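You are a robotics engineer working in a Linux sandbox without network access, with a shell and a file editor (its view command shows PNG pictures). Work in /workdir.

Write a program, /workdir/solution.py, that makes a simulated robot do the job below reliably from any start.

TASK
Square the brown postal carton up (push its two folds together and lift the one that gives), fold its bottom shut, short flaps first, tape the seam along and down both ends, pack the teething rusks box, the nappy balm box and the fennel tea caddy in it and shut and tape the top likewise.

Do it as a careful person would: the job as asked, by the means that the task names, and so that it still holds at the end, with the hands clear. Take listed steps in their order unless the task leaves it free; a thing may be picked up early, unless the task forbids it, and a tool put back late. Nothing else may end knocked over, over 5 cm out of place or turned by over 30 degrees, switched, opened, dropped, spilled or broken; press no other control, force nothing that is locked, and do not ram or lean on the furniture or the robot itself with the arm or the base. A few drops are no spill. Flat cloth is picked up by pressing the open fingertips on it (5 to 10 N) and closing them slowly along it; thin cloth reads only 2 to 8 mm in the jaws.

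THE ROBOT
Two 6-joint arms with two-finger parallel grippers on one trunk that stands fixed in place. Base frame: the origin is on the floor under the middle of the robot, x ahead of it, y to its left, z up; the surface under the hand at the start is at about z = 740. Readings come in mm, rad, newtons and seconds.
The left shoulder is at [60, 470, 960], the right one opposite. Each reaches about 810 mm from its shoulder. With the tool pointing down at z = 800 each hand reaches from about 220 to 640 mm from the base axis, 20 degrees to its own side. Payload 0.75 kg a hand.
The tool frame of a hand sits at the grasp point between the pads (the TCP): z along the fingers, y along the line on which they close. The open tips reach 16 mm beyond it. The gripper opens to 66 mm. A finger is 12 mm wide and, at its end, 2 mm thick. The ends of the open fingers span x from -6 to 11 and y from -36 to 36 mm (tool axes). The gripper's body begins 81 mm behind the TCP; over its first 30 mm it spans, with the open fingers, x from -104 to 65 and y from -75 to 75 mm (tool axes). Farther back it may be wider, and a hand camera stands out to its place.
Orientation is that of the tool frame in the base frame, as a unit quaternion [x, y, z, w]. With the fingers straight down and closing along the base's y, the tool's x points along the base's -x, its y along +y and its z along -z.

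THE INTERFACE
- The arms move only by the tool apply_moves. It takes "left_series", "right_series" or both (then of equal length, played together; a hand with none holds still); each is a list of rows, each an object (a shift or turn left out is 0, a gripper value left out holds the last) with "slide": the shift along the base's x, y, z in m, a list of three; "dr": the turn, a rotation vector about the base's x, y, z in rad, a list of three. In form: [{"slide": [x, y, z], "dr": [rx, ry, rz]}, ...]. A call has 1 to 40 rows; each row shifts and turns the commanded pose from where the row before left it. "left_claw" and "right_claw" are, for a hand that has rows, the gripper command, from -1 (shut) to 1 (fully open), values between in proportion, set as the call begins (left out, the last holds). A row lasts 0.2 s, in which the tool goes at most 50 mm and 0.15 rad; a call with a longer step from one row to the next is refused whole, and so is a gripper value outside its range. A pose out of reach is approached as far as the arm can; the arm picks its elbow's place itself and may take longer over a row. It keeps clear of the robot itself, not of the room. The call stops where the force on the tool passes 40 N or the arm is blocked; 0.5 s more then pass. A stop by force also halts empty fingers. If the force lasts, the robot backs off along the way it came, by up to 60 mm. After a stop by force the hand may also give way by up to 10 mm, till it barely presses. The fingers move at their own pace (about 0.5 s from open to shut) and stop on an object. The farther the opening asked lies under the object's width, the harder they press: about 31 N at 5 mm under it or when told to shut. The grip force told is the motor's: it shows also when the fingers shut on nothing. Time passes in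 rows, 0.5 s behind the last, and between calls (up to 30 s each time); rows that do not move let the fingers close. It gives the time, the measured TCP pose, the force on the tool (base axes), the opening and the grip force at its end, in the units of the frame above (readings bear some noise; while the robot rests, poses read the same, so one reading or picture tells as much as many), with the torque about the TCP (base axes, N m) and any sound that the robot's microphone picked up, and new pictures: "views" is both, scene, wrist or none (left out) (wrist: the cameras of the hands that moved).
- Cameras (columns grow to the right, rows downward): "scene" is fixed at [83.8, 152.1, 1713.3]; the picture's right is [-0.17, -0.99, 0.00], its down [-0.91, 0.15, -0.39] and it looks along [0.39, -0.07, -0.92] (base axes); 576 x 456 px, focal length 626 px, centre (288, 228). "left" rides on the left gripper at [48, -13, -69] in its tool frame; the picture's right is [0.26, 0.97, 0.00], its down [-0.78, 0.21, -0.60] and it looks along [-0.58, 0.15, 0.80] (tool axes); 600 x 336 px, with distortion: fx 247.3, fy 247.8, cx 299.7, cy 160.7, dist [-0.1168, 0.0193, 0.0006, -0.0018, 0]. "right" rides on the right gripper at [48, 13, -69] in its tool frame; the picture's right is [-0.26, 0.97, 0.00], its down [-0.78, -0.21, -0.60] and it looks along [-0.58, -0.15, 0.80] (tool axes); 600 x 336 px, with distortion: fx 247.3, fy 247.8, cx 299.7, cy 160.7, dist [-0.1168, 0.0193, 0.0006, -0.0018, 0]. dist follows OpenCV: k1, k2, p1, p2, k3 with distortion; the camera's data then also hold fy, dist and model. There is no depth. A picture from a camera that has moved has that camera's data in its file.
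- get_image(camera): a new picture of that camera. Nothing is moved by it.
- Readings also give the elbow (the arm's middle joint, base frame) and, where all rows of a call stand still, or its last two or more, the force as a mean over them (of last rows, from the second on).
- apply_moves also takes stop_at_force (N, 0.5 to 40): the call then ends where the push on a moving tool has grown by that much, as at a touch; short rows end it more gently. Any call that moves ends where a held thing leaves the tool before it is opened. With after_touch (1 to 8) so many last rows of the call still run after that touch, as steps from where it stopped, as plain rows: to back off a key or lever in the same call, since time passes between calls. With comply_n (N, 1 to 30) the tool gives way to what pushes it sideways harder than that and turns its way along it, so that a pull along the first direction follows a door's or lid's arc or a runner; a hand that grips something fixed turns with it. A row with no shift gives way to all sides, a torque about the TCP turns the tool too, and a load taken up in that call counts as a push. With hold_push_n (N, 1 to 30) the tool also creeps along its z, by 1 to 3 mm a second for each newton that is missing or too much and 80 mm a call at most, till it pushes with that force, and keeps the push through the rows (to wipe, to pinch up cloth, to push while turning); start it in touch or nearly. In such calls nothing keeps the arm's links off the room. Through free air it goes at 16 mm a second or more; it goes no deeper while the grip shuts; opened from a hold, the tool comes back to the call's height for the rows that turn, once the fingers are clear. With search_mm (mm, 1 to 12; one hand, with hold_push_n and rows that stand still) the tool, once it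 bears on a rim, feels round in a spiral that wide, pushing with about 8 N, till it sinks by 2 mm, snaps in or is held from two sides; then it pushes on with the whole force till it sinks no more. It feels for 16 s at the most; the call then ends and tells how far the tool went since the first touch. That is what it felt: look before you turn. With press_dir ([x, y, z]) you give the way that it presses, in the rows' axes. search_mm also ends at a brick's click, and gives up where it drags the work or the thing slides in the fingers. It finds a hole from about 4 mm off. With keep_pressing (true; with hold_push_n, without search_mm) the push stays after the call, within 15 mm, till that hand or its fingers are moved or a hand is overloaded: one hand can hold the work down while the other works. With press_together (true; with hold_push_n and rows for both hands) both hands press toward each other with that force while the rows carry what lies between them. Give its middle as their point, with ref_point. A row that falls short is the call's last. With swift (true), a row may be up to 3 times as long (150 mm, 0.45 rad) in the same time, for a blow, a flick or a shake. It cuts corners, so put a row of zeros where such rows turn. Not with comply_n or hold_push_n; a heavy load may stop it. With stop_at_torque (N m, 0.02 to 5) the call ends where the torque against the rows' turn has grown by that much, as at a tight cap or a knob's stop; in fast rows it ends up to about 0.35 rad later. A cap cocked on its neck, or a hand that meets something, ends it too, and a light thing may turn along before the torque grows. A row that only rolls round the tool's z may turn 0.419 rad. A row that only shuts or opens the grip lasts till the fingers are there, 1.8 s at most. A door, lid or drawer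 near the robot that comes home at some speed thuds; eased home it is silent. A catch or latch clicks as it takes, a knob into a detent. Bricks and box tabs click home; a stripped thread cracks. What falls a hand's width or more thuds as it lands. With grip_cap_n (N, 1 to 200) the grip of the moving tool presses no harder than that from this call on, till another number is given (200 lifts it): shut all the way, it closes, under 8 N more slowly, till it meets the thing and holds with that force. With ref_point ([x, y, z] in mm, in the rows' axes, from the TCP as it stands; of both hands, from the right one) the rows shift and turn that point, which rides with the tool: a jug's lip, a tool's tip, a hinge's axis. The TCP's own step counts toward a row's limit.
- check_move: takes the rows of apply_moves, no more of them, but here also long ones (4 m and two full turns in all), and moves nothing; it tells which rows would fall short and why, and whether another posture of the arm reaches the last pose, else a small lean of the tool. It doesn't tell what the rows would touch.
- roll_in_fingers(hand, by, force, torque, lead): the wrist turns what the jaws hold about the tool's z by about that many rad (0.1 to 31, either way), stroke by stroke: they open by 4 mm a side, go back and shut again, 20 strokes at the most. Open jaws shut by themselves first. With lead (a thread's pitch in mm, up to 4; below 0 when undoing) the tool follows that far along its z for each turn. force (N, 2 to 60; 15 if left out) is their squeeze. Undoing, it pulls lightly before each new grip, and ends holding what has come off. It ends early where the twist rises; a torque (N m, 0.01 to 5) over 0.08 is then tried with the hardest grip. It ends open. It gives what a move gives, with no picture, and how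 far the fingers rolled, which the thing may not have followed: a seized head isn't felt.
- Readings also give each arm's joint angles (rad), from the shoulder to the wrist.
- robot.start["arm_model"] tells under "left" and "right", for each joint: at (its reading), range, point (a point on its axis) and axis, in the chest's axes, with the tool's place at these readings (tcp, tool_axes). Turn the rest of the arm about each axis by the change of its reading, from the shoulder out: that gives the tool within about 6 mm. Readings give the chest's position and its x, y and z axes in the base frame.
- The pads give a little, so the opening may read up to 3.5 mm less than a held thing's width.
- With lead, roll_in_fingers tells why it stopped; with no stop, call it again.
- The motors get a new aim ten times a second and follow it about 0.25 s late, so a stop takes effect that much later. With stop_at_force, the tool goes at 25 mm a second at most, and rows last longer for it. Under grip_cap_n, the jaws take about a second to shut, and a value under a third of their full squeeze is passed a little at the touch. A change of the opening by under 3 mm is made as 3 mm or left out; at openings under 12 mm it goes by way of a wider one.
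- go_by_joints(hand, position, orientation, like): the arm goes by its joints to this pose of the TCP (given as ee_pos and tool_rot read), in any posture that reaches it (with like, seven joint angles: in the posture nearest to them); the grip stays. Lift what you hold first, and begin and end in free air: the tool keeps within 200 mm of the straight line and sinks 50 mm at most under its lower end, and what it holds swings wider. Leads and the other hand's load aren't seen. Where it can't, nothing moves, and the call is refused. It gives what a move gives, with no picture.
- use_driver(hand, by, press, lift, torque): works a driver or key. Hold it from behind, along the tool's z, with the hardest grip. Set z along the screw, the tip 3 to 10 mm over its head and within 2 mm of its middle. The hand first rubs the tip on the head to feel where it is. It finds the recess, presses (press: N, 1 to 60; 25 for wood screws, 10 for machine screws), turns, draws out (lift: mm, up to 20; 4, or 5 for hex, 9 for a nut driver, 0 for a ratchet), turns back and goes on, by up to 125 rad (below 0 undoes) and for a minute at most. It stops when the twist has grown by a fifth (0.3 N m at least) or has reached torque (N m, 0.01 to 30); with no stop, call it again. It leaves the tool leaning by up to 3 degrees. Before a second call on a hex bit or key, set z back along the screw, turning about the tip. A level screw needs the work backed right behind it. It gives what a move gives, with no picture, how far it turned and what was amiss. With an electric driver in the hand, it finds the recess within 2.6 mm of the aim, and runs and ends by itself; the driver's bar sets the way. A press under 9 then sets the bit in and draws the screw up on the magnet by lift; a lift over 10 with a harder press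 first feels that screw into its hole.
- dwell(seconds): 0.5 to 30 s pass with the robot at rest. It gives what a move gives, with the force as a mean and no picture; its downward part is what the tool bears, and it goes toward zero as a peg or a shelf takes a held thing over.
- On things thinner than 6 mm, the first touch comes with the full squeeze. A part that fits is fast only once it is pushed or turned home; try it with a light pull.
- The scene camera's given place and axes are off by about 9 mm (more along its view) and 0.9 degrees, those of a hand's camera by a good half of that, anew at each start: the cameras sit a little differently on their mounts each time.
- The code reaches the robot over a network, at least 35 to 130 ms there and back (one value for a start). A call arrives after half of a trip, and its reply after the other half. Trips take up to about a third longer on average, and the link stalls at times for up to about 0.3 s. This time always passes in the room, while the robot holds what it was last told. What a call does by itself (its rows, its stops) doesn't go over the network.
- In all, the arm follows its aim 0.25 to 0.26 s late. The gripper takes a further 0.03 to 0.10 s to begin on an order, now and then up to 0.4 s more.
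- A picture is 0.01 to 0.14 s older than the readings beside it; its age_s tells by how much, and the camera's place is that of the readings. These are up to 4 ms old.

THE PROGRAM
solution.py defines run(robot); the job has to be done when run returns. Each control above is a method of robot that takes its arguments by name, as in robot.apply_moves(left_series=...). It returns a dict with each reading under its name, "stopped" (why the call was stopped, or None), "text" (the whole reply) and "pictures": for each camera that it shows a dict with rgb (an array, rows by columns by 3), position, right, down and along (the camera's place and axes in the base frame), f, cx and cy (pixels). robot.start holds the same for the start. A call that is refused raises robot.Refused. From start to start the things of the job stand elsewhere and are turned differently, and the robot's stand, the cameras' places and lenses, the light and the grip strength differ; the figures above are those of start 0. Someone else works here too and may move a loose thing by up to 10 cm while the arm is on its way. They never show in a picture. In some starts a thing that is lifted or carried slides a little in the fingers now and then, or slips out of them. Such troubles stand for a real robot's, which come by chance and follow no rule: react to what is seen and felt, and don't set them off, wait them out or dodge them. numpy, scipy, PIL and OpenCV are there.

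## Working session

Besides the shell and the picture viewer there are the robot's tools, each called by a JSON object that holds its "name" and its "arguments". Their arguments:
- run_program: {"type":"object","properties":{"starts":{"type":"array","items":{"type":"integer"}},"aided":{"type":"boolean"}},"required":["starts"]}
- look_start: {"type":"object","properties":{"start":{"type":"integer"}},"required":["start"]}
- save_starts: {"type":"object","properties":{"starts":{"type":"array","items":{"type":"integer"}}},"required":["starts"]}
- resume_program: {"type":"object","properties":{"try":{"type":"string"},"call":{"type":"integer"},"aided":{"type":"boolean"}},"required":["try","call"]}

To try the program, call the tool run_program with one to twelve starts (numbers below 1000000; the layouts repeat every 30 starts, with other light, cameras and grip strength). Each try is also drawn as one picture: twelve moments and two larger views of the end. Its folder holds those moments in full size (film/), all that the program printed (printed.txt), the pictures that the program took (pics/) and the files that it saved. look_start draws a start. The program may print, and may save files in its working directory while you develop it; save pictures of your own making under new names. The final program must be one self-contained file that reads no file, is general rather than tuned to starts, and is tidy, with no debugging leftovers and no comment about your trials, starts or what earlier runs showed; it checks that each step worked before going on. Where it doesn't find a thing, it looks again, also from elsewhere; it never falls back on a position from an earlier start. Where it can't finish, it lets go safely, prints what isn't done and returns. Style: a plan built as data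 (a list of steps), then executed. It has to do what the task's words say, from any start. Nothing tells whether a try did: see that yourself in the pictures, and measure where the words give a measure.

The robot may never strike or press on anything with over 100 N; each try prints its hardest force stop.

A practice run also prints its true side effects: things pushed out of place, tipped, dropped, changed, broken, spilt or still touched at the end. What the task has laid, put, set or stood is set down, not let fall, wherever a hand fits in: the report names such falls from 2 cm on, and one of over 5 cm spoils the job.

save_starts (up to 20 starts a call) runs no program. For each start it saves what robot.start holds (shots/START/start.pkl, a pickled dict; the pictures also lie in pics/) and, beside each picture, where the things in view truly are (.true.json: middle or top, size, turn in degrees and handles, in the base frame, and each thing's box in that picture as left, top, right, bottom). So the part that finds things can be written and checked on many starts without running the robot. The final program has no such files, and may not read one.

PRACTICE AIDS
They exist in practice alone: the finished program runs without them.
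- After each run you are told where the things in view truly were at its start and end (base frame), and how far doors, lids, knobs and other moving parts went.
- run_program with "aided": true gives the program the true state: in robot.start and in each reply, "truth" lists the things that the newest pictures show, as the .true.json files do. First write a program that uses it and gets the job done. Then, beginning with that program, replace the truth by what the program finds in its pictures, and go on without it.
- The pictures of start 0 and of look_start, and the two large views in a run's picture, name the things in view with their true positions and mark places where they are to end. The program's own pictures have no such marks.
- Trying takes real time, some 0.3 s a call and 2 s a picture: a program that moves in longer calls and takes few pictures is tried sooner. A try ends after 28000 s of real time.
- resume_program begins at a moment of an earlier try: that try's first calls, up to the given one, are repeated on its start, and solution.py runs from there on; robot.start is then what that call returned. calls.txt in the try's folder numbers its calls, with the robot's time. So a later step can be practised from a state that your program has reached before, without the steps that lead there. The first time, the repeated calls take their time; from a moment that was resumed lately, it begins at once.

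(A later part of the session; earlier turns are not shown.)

View /workdir/runs/064_start10/film.png

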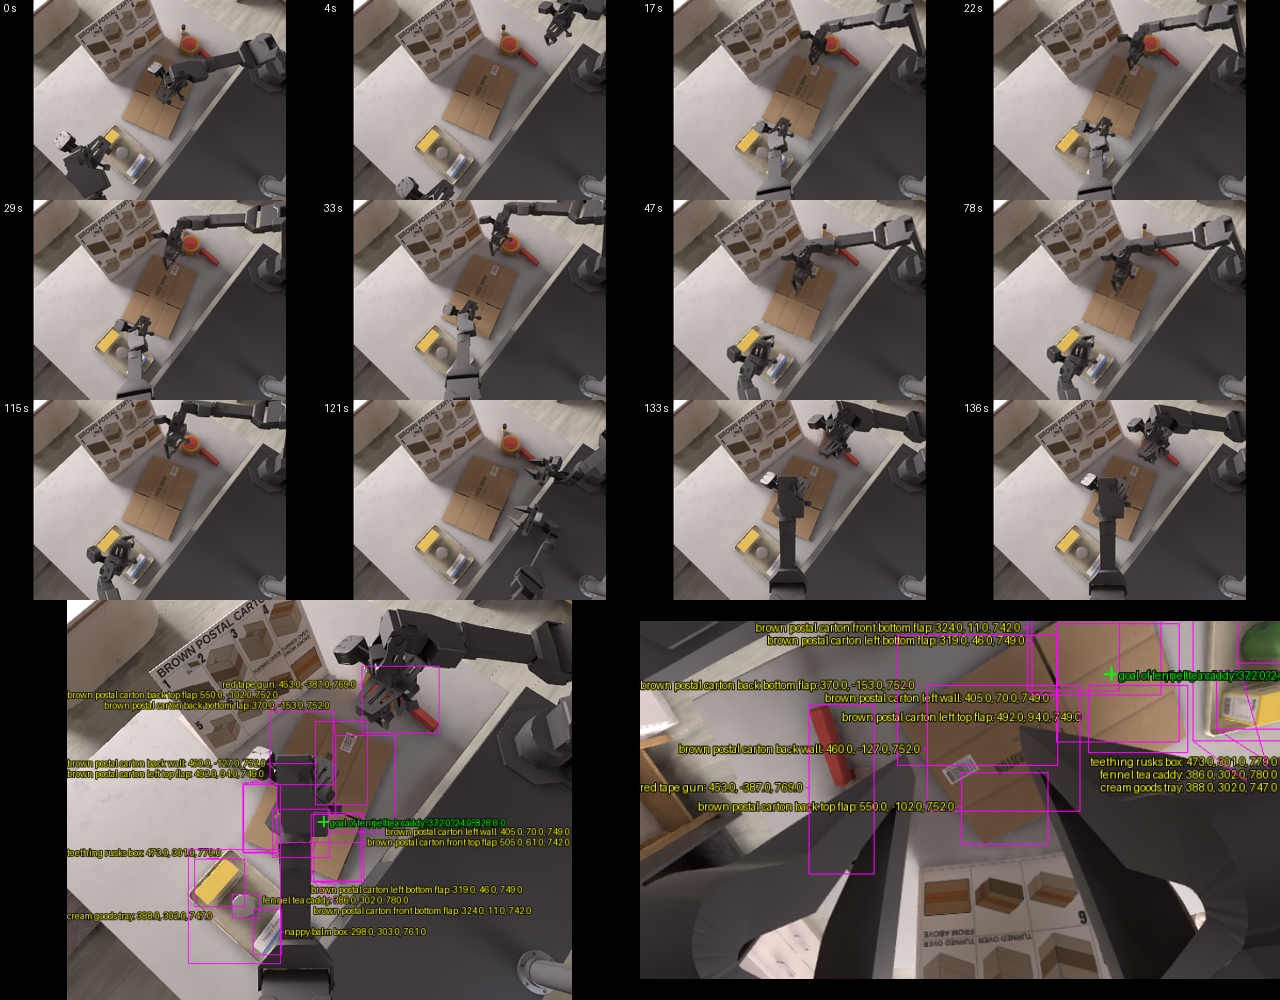

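```bash
cd /workdir; ls; ls dev; wc -l dev/*.py
```

```text
__pycache__
dev
pics
runs
shots
solution.py
start0
FILES
L
R
S
build.sh
cfg.py
dry.py
e1.py
e2.py
e3.py
e4.py
e5.py
fitj.py
fitk.py
fl.py
fo.py
fo_old.py
gaps.py
geo.py
gun.py
lib0.py
lib1.py
m.py
pk.py
plot.py
sheet.py
sq.py
st.py
tc.py
tp.py
    1 dev/cfg.py
   27 dev/dry.py
    8 dev/e1.py
   26 dev/e2.py
   28 dev/e3.py
   37 dev/e4.py
   25 dev/e5.py
   32 dev/fitj.py
   24 dev/fitk.py
   38 dev/fl.py
   63 dev/fo.py
   38 dev/fo_old.py
   16 dev/gaps.py
   36 dev/geo.py
   22 dev/gun.py
  119 dev/lib0.py
  165 dev/lib1.py
   10 dev/m.py
   22 dev/pk.py
   12 dev/plot.py
   16 dev/sheet.py
   44 dev/sq.py
   20 dev/st.py
   49 dev/tc.py
   51 dev/tp.py
  929 total
```

```bash
cd /workdir/dev; cat lib1.py; cat m.py; cat sq.py; cat st.py
```

```text
import numpy as np, cv2, json, time, pickle
from scipy.spatial.transform import Rotation as Rot
np.set_printoptions(precision=1, suppress=True, linewidth=200)
A = lambda *v: np.array(v, float)
def unit(v):
    v = np.asarray(v, float); return v / np.linalg.norm(v)
def rot(axis, deg): return Rot.from_rotvec(unit(axis) * np.radians(deg)).as_matrix()
X, Y, Z = np.eye(3)
DOWN = np.diag([-1., 1., -1.])
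def frame(z, y):
    z = unit(z); y = unit(np.asarray(y, float) - z * np.dot(y, z)); return np.column_stack([np.cross(y, z), y, z])
def framex(z, x):
    z = unit(z); x = unit(np.asarray(x, float) - z * np.dot(x, z)); return np.column_stack([x, np.cross(z, x), z])
def rv(R): return Rot.from_matrix(R).as_rotvec()
def RV(v): return Rot.from_rotvec(v).as_matrix()
def Ry(a): c, s = np.cos(a), np.sin(a); return np.array([[c, 0, s], [0, 1, 0], [-s, 0, c]])
def Rz(a): c, s = np.cos(a), np.sin(a); return np.array([[c, -s, 0], [s, c, 0], [0, 0, 1]])
sind = lambda a: np.sin(np.radians(a)); cosd = lambda a: np.cos(np.radians(a))
SG = {'left': -1, 'right': 1}
LIM = np.array([[-3.05, 3.05], [-1.81, 1.22], [0.035, 3.1], [-3.05, 3.05], [-1.83, 2.19], [-3.05, 3.05]])
def fk(h, q, full=False):
    s = SG[h]; S = A(60, -470 * s, 960); R1 = Rz(s * q[0])
    E = S + R1 @ Ry(q[1]) @ A(59.55, 0, 300); R3 = R1 @ Ry(q[1] + q[2]); W = E + R3 @ A(0, 0, 300)
    R4 = R3 @ Rz(s * q[3]); R = R4 @ Ry(q[4]) @ Rz(s * q[5]); p = W + R @ A(0, 0, 199.7)
    if not full: return p, R
    ax = [s * Z, R1[:, 1], R1[:, 1], s * R3[:, 2], R4[:, 1], s * R[:, 2]]; pt = [S, S, E, W, W, W]
    J = np.array([np.r_[np.cross(a, p - o) / 1000, a] for a, o in zip(ax, pt)]).T
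    return p, R, J, E, W
def ik(h, p, R, near=None):
    s = SG[h]; d = np.asarray(p) - R @ A(0, 0, 199.7) - A(60, -470 * s, 960)
    q1 = np.arctan2(d[1], d[0]); r = np.hypot(d[0], d[1]); D = np.hypot(r, d[2]); a, b = 305.85, 300.
    c = (D * D - a * a - b * b) / (2 * a * b)
    if abs(c) > 1: return None
    e = np.arccos(c); t = np.arctan2(r, d[2]) - np.arctan2(b * np.sin(e), a + b * c)
    q2 = t - 0.196; q3 = e + 0.196
    M = (Rz(q1) @ Ry(q2 + q3)).T @ R
    q5 = np.arccos(np.clip(M[2, 2], -1, 1)); q4 = np.arctan2(M[1, 2], M[0, 2]); q6 = np.arctan2(M[2, 1], -M[2, 0])
    sols = [A(s * q1, q2, q3, s * q4, q5, s * q6), A(s * q1, q2, q3, s * (q4 + np.pi), -q5, s * (q6 + np.pi))]
    ref = np.zeros(6) if near is None else near
    for q in sols: q[[3, 5]] = ref[[3, 5]] + (q[[3, 5]] - ref[[3, 5]] + np.pi) % (2 * np.pi) - np.pi
    return min(sols, key=lambda q: np.abs(q - ref)[3:].sum())
LOG = []
def log(*a):
    with open('log.txt', 'a') as f: f.write(' '.join(' '.join(str(x) for x in a).split()).replace('[ ', '[') + '\n')
LAG = np.radians([0.16, 0.55, 0.38, 0.17, 0.14, 0.15])
STIFF = A(80, 220, 180, 25, 40, 15)
LAG0 = np.radians([.13, .25, .23, .2, .15, .17]); LAG1 = A(0, .5, .3, 0, 0, .2)
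def sag(h, q):
    p, R, J, E, W = fk(h, q, True); S = A(60, -470 * SG[h], 960)
    g = lambda c, o, j: np.cross(c - o, Z) @ J[3:, j] / 1000
    return np.radians([0, 1.1 * g(E, S, 1) + 1.2 * g(W, S, 1) + 0.5 * g(p, S, 1), 0.4 * g(W, E, 2) + 1.2 * g(p, E, 2), 2.2 * g(p, W, 3), 1.2 * g(p, W, 4), 0])
def load(h, q, F, at=np.zeros(3)):
    p, R, J = fk(h, q, True)[:3]; return J.T @ np.r_[F, np.cross(R @ at, F) / 1000] / STIFF
class Bot:
    def __init__(s, robot):
        s.r = robot; s.last = robot.start; s.n = 0; s.cmd = {}; s.aim = {}; s.way = {}; s.F = {}; s.carry = {h: np.zeros(3) for h in SG}
        s.com = {h: np.zeros(3) for h in SG}; s.pt = {h: np.zeros(3) for h in SG}; s.mem = {}
        for h in SG:
            s.cmd[h] = s.pose(h); s.way[h] = np.zeros(6); s.F[h] = np.zeros(3); s.aim[h] = s.servo(h, ik(h, *s.pose(h), s.q(h)))
        if 'STATE' in globals(): s.__dict__.update(pickle.loads(STATE))
        s.keep()
    def keep(s):
        with open('states.pkl', 'ab') as f: pickle.dump({'bot': pickle.dumps({k: getattr(s, k) for k in ('cmd', 'aim', 'way', 'F', 'carry', 'com', 'pt', 'mem')}), **{k: v for k, v in s.last.items() if k not in ('pictures', 'text')}}, f)
    def pose(s, h):
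        return np.array(s.last[h + '_ee_pos'], float), Rot.from_quat(s.last[h + '_tool_rot']).as_matrix()
    def q(s, h): return np.delete(A(*s.last[h + '_joint angles']), 2)
    def servo(s, h, q, push=0):
        give = sag(h, q) + load(h, q, s.carry[h], s.com[h]) + push
        return fk(h, q + give + (LAG0 + LAG1 * np.abs(give)) * s.way[h])
    def nudge(s, h, d, gain=.7):
        s.aim[h] = (s.aim[h][0] + gain * d * (d @ (s.pose(h)[0] - s.cmd[h][0])), s.aim[h][1])
    def sync(s, h, gain=0.7):
        (p, R), (pc, Rc), (pa, Ra) = s.pose(h), s.cmd[h], s.aim[h]
        s.aim[h] = (pa + gain * (p - pc), RV(gain * rv(R @ Rc.T)) @ Ra)
    def go(s, left=None, right=None, v=30., w=0.11, tail=0, tag='', free='', fr=3., **kw):
        T = {h: t for h, t in (('left', left), ('right', right)) if t is not None}
        T = {h: (t if isinstance(t, list) else [t]) for h, t in T.items()}
        rows = {h: [] for h in T}; cm = {h: [] for h in T}; start = dict(s.cmd); Fs = dict(s.F)
        for k in range(max(len(t) for t in T.values())):
            d = {}; P0 = dict(s.cmd); F0 = dict(s.F)
            for h in T:
                p0, R0 = s.cmd[h]
                p1, R1, *F = T[h][min(k, len(T[h]) - 1)]; s.F[h] = np.array(F[0], float) if F else np.zeros(3)
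                p1 = p0 if p1 is None else np.array(p1, float); R1 = R0 if R1 is None else R1
                d[h] = (p1 - p0, rv(R1 @ R0.T)); s.cmd[h] = (p1, R1)
            n = int(np.ceil(max(max(np.linalg.norm(a) / v, np.linalg.norm(b) / w, np.linalg.norm(s.F[h] - F0[h]) / fr, 1) for h, (a, b) in d.items())))
            for h in T:
                cm[h] += [(P0[h][0] + d[h][0] * i / n, RV(d[h][1] * i / n) @ P0[h][1], F0[h] + (s.F[h] - F0[h]) * i / n) for i in range(1, n + 1)]
        for h in T:
            q = ik(h, *start[h], s.q(h)); bad = False
            if q is None: q = s.q(h)
            qt = q + load(h, q, Fs[h], s.pt[h])
            for p, R, F in cm[h] + cm[h][-1:] * tail:
                q1 = ik(h, p, R, q)
                if q1 is None: log('!! reach', tag, h, p); raise RuntimeError('reach ' + tag)
                if not bad and ((q1 < LIM[:, 0]).any() or (q1 > LIM[:, 1]).any() or np.abs(q1 - q).max() > 0.5): log('!! joints', tag, h, p, np.degrees(q), np.degrees(q1)); bad = True
                q = q1; q1 = q + load(h, q, F, s.pt[h]); s.way[h] = np.clip(s.way[h] + (q1 - qt) / np.radians(0.15), -1, 1); qt = q1
                pa, Ra = s.servo(h, q, qt - q)
                dp, dr = pa - s.aim[h][0], rv(Ra @ s.aim[h][1].T)
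                dp = np.round(dp * min(1, 49 / (np.linalg.norm(dp) + 1e-9)), 1); dr = np.round(dr * min(1, 0.147 / (np.linalg.norm(dr) + 1e-9)), 3)
                s.aim[h] = (s.aim[h][0] + dp, RV(dr) @ s.aim[h][1])
                rows[h].append({'slide': list(np.round(dp / 1000, 4)), 'dr': list(dr)})
        n = len(rows[h]); views = kw.pop('views', None)
        for i in range(0, n, 40):
            k2 = dict(kw)
            if views and i + 40 >= n: k2['views'] = views
            if hasattr(type(s.r), 'dry'): s.r.dry(s, T, cm); s.n += 1; continue
            s.last = s.r.apply_moves(**{h + '_series': rows[h][i:i + 40] for h in T}, **k2); s.n += 1
            if s.last['stopped']:
                log('STOP', s.last['stopped']); s.mem['stops'] = s.mem.get('stops', 0) + 1
                if s.mem['stops'] > 2: raise RuntimeError('stops')
                break
        for k in s.last:
            if not any(w in k for w in ('left', 'right', 'chest', 'text', 'time_s', 'stopped', 'truth', 'pictures', 'stops')) or 'short' in k: log('  >>', k, s.last[k])
        for h in T:
            s.show(h, tag)
            if not s.last['stopped'] and h[0] in free: s.sync(h)
        if s.last['stopped']:
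            for h in SG: s.aim[h] = s.cmd[h] = s.pose(h); s.F[h] = np.zeros(3)
        s.keep(); return s.last
    def swing(s, left=None, right=None, **kw):
        T = {}
        for h, t in (('left', left), ('right', right)):
            if t is not None:
                q0 = ik(h, *s.cmd[h], s.q(h)); q1 = ik(h, *t[:2], A(0, 0, 0, 0, 1.5, 0))
                if q1[4] < 0: q1 = ik(h, *t[:2], q1 + A(0, 0, 0, np.pi, 0, np.pi))
                q1[3:] = (q1[3:] + np.pi) % (2 * np.pi) - np.pi; T[h] = (q0, q1)
        n = 2 + int(max(np.abs(a - c).max() for a, c in T.values()) / .2)
        return s.go(**{h: [fk(h, a + (c - a) * t) for t in np.linspace(0, 1, n)[1:]] for h, (a, c) in T.items()}, **kw)
    def show(s, h, tag=''):
        p, R = s.pose(h)
        if not getattr(s, 'quiet', 0): log(s.n, tag, h[0], p.round().astype(int), 'e', p - s.cmd[h][0], '%.1f' % np.degrees(np.linalg.norm(rv(R @ s.cmd[h][1].T))), 'F', A(*s.last[h + '_force']).round().astype(int), *(('w', s.last[h + '_grip_width'], 'q', np.degrees(s.q(h)).round().astype(int)) if getattr(s, 'more', 0) else ()))
    def truth(s, old=1):
        T = {t['name'].replace('brown postal carton', 'c'): t for t in s.last['truth']}
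        M = s.mem.setdefault('T', {}); M.update({k: t for k, t in T.items() if k[:2] != 'c '})
        return {**M, **T} if old else T
    def carton(s):
        T = s.truth(0); P, Q, D, E = [], [], [], []
        for k, sg in (('c left wall', 0), ('c right wall', 0), ('c back wall', 1)):
            if k in T: s.th = 180 - T[k]['now'] if sg else T[k]['now']
        th = getattr(s, 'th', 90); d = A(cosd(th), 0, sind(th))
        mid = dict(front=-86.75 * d, back=86.75 * d, left=-121.75 * X, right=121.75 * X); ax = dict(front=-X, back=X, left=d, right=-d); s.flaps = {}
        for k, t in T.items():
            w = k.split()
            if k == 'c': P.append(mid['front']); Q.append(t['centre'])
            elif w[0] == 'c' and w[-1] == 'wall': P.append(mid[w[1]]); Q.append(t['centre'])
            elif w[0] == 'c' and w[-1] == 'flap':
                e = 1 if w[2] == 'top' else -1; s.flaps[w[1][0] + w[2][0]] = t['now']
                P.append(mid[w[1]] + e * Y * (47 if w[1] in ('left', 'right') else 50.5)); Q.append(t['pivot']); D.append(-e * ax[w[1]] * 60); E.append(A(*t['axis']) * 60)
        if len(P) < 2 or not D: return None
        P, Q = np.array(P), np.array(Q); R = Rot.align_vectors(np.r_[Q - Q.mean(0), E], np.r_[P - P.mean(0), D])[0].as_matrix()
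        return Q.mean(0) - R @ P.mean(0), R
    def state(s):
        c = s.carton()
        if c is None: return log('    carton unseen')
        G, R = c; k = np.argmax(np.abs(R[2])); up = R[:, k] * np.sign(R[2, k])
        log('    carton', G.round().astype(int), 'yaw %.1f' % np.degrees(np.arctan2(R[1, 0], R[0, 0])), 'up', '-+'[int(R[2, k] > 0)] + 'uvw'[k], np.degrees(up[:2]), 'th %.0f' % s.th, ' '.join('%s:%.0f' % kv for kv in sorted(s.flaps.items()) if abs(kv[1]) > 1.5))
def look(hand, eye, target, up=Z):
    sg = 1 if hand == 'right' else -1
    C = np.column_stack([A(-0.26 * sg, 0.97, 0), A(-0.78, -0.21 * sg, -0.6), A(-0.58, -0.15 * sg, 0.8)])
    u, _, vt = np.linalg.svd(C); C = u @ vt
    al = unit(np.asarray(target, float) - eye); dn = unit(-np.asarray(up, float) + al * np.dot(up, al))
    R = np.column_stack([np.cross(dn, al), dn, al]) @ C.T
    return np.asarray(eye, float) - R @ A(48, 13 * sg, -69), R
def tip(p, R, *F): return (np.asarray(p, float) - R @ A(0, 0, 16), R, *F)
def away(b): b.swing(left=(A(250, 400, 1050), DOWN), right=(A(300, -400, 1000), DOWN), free='lr', views='both'); b.truth()
def seal(b):
    hold(b, -70); b.swing(right=(A(330, -400, 980), DOWN), views='both'); g = b.truth()['red tape gun']; b.mem.pop('gun', None); log(g)
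    pick_gun(b, g); tape(b); unhold2(b); put_gun(b, g)
def run(robot):
    b = Bot(robot)
    steps = [away, square, stand, spread, shorts, yaw, longs, seal, tipover, upend, away, *[lambda b, g=g: pack(b, *g) for g in GOODS],
             lambda b: shift(b, A(358, -55, 0), -25), topshorts, shift, toplongs, letgo, seal, inspect]
    for i, f in enumerate(steps):
        if i >= b.mem.get('step', 0): b.mem['step'] = i; b.keep(); log('=====', i, f.__name__, b.last['time_s']); f(b)
def tipat(b, h): p, R = b.pose(h); return p + 16 * R[:, 2]
def lean(t, w): return framex(-Z * cosd(t) + w * sind(t), np.cross(Z, w) * np.sign(w[1]))
def square(b, top=120):
    c = b.truth()['c']; C = A(*c['centre'][:2], 740); u = A(cosd(c['yaw']), sind(c['yaw']), 0); v = np.cross(Z, u)
    RL = lambda t: lean(t, u); RR = lambda t: lean(t, -u)
    Rl, Rr = RL(16), RR(22); L = C - 122 * u; P = C + 292 * u
    b.go(left=tip(L - 8 * u + 90 * Z, Rl), right=tip(P + 8 * u + 90 * Z, Rr), free='lr', tail=1)
    b.go(left=tip(L - 8 * u + 20 * Z, Rl), right=tip(P + 8 * u + 20 * Z, Rr), free='lr', v=15, tail=1)
    b.go(left=tip(L - 8 * u - 6 * Z, Rl), right=tip(P + 8 * u - 6 * Z, Rr), v=5, tail=2)
    zl, zr = [tipat(b, h)[2] - 740 for h in ('left', 'right')]
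    pl = tipat(b, 'left'); pr = P + (zr + 7.5) * Z
    b.go(left=tip(pl, Rl, -8 * Z), right=tip(pr + 10 * u, Rr), v=4, tail=1)
    b.go(right=tip(pr + 6 * u, Rr), v=2, tail=1, free='r')
    b.go(right=tip(pr - 11 * u, Rr), v=2, tail=1)
    b.go(left=tip(pl, Rl, 2 * u - 10 * Z), right=tip(pr - 9 * u, Rr, -4 * u), v=2, fr=1, tail=1); b.state()
    pr = pr + u * ((tipat(b, 'right') - pr) @ u)
    arc = lambda th: pr + 170 * (u * (cosd(th) - 1) + Z * (sind(th) - sind(2)))
    b.go(left=[tip(pl, Rl, 3 * u - 10 * Z), tip(pl, Rl, 6 * u - 12 * Z)], right=[tip(arc(10), RR(28), -6 * u), tip(arc(10), RR(28), -13 * u)], v=5, tail=2); b.state()
    for th, F, sh, tl, tr, dz in [(16, 10, 0, 16, 28, 0), (24, 6, 0, 16, 28, 0), (35, 4, 0, 16, 30, 0), (48, 3, 0, 16, 30, 1), (60, 3, 0, 16, 30, 2), (60, 3, 80, 16, 30, 2), (72, 2, 80, 30, 30, 3), (85, 2, 80, 40, 30, 4)]:
        d = unit((240 + 170 * cosd(th)) * u + 170 * sind(th) * Z)
        b.go(right=tip(arc(th) + sh * u - dz * Z, RR(tr), -F * d), left=tip(pl + sh * u + (0 if th < 55 else 7) * Z, RL(tl), F * u / 2 - (F * Z if th < 55 else 0)), v=6, views='scene' if th in (60, 85) else None, tag=str(th)); b.state()
    zt = tipat(b, 'right')[2] - arc(85)[2]
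    b.go(left=[tip(pl + 60 * u + 15 * Z, RL(40)), tip(pl + 20 * u + 70 * Z, RL(45)), tip(pl - 80 * u + 200 * Z, RL(45))], v=15, free='l'); b.state()
    b.go(right=[tip(arc(th) + sh * u + (zt - dz) * Z, RR(30)) for th, dz in [(90, 5), (97, 5), (105, 4), (113, 3), (120, 1), (127, 0), (132, 0)]], v=6, tail=2); b.state()
    for k in range(2): b.r.dwell(seconds=30)
    b.go(right=[tip(arc(th) + sh * u + (zt - dz) * Z, RR(30)) for th, dz in [(125, 0), (115, 1), (105, 2), (97, 2), (91, 1)]], v=6); b.state()
    b.go(right=tip(arc(90) + (sh + 20) * u + 40 * Z, RR(30)), v=6, free='r', views='scene'); b.state()
def hands(G, R, half, tilt, F, yawl=0, yawr=0):
    """G, R: clamp centre and frame (x = left-to-right axis, y = finger line)."""
    n, f = R[:, 0], R[:, 1]
    return tip(G - half * n, rot(f, tilt + yawl) @ frame(n, f), F * n), tip(G + half * n, rot(f, -tilt + yawr) @ frame(-n, -f), -F * n)
def both(b, W, **kw): return b.go(left=[w[0] for w in W], right=[w[1] for w in W], **kw)
def stand(b):
    T = b.truth(); c = T['c']; th = T['c left wall']['now']; u = A(cosd(c['yaw']), sind(c['yaw']), 0); v = np.cross(Z, u); R = np.column_stack([u, v, Z])
    G = A(*c['centre'][:2], 740) + 120 * (u * cosd(th) + Z * sind(th))
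    both(b, [hands(G + 120 * Z, R, 165, 35, 0), hands(G, R, 140, 25, 0)], left_claw=.6, right_claw=.6, free='lr', tail=1)
    both(b, [hands(G, R, 124, 25, 0), hands(G, R, 124, 25, 12)], v=4, fr=1, tail=1); b.state()
    both(b, [hands(G + 30 * Z, R, 124, 20, 12), hands(G + 90 * Z, R, 124, 0, 12)], v=10, views='scene'); b.state()
    E = A(G[0], G[1], 740 + 136.5) + 35 * v; R2 = rot(u, -90) @ R
    both(b, [hands(G + 90 * Z + 35 * v * k / 6, rot(u, -15 * k) @ R, 124, 0, 12) for k in range(1, 7)], views='scene'); b.state()
    both(b, [hands(E + 20 * Z, R2, 124, 0, 12)], v=10); b.state()
    both(b, [hands(E - 2 * Z, R2, 124, 0, 12)], v=4); b.state()
    both(b, [hands(E, R2, 124, 0, 0), hands(E, R2, 140, 0, 0)], v=5, fr=1); b.state()
    both(b, [hands(E + 40 * Z, R2, 165, 0, 0), hands(E + 180 * Z, R2, 200, 0, 0)], free='lr', views='scene'); b.state()
def pinch(G, Rc, s, al=10, h=58, depth=14, back=0):
    R = Rc @ rot(X, -al) @ frame(Y, -X)
    return G + Rc @ A(122 * s, -133 + depth, h) - back * R[:, 2], R
def stand(b, E=A(355, -20, 0), E2=A(420, -50, 0)):
    G, R = b.carton(); G = G + 58 * cosd(b.th) * R[:, 0]; b.state()
    two = lambda W, **kw: b.go(left=[pinch(*w[:2], -1, back=w[2]) for w in W], right=[pinch(*w[:2], 1, back=w[2]) for w in W], **kw)
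    two([(G + 120 * Z, R, 60), (G + 10 * Z, R, 60)], left_claw=.3, right_claw=.3, free='lr', tail=1)
    two([(G, R, 45)], free='lr', tail=1, v=10)
    two([(G, R, 0)], v=8, tail=1, views='both'); b.state()
    two([(G, R, 0)], left_claw=-1, right_claw=-1, tail=4, free=''); b.state()
    def mid(t):
        a = 90 * t; P = G + (E - G) * t; P[2] = 740 + 136.5 * sind(a) + 88.5 * cosd(a) + 20
        return P, slerp(R, rot(Z, -90), t) @ rot(X, -a), 0
    two([mid(t) for t in np.linspace(0, .5, 5)], v=12, w=.06, tail=1, views='scene'); b.state()
    two([mid(t) for t in np.linspace(.6, 1, 5)], v=12, w=.06, tail=1, views='scene'); b.state()
    P, R1, _ = mid(1); P = P - 17 * Z
    two([(P, R1, 0)], v=4, tail=1); b.state()
    two([(P, R1, 0)], left_claw=.2, right_claw=.2, tail=3); b.state()
    two([(P, R1, 45)], v=15, tail=1)
    b.swing(left=(A(300, 300, 1060), DOWN), right=(A(300, -330, 1060), DOWN), free='lr', views='scene'); b.state()
```

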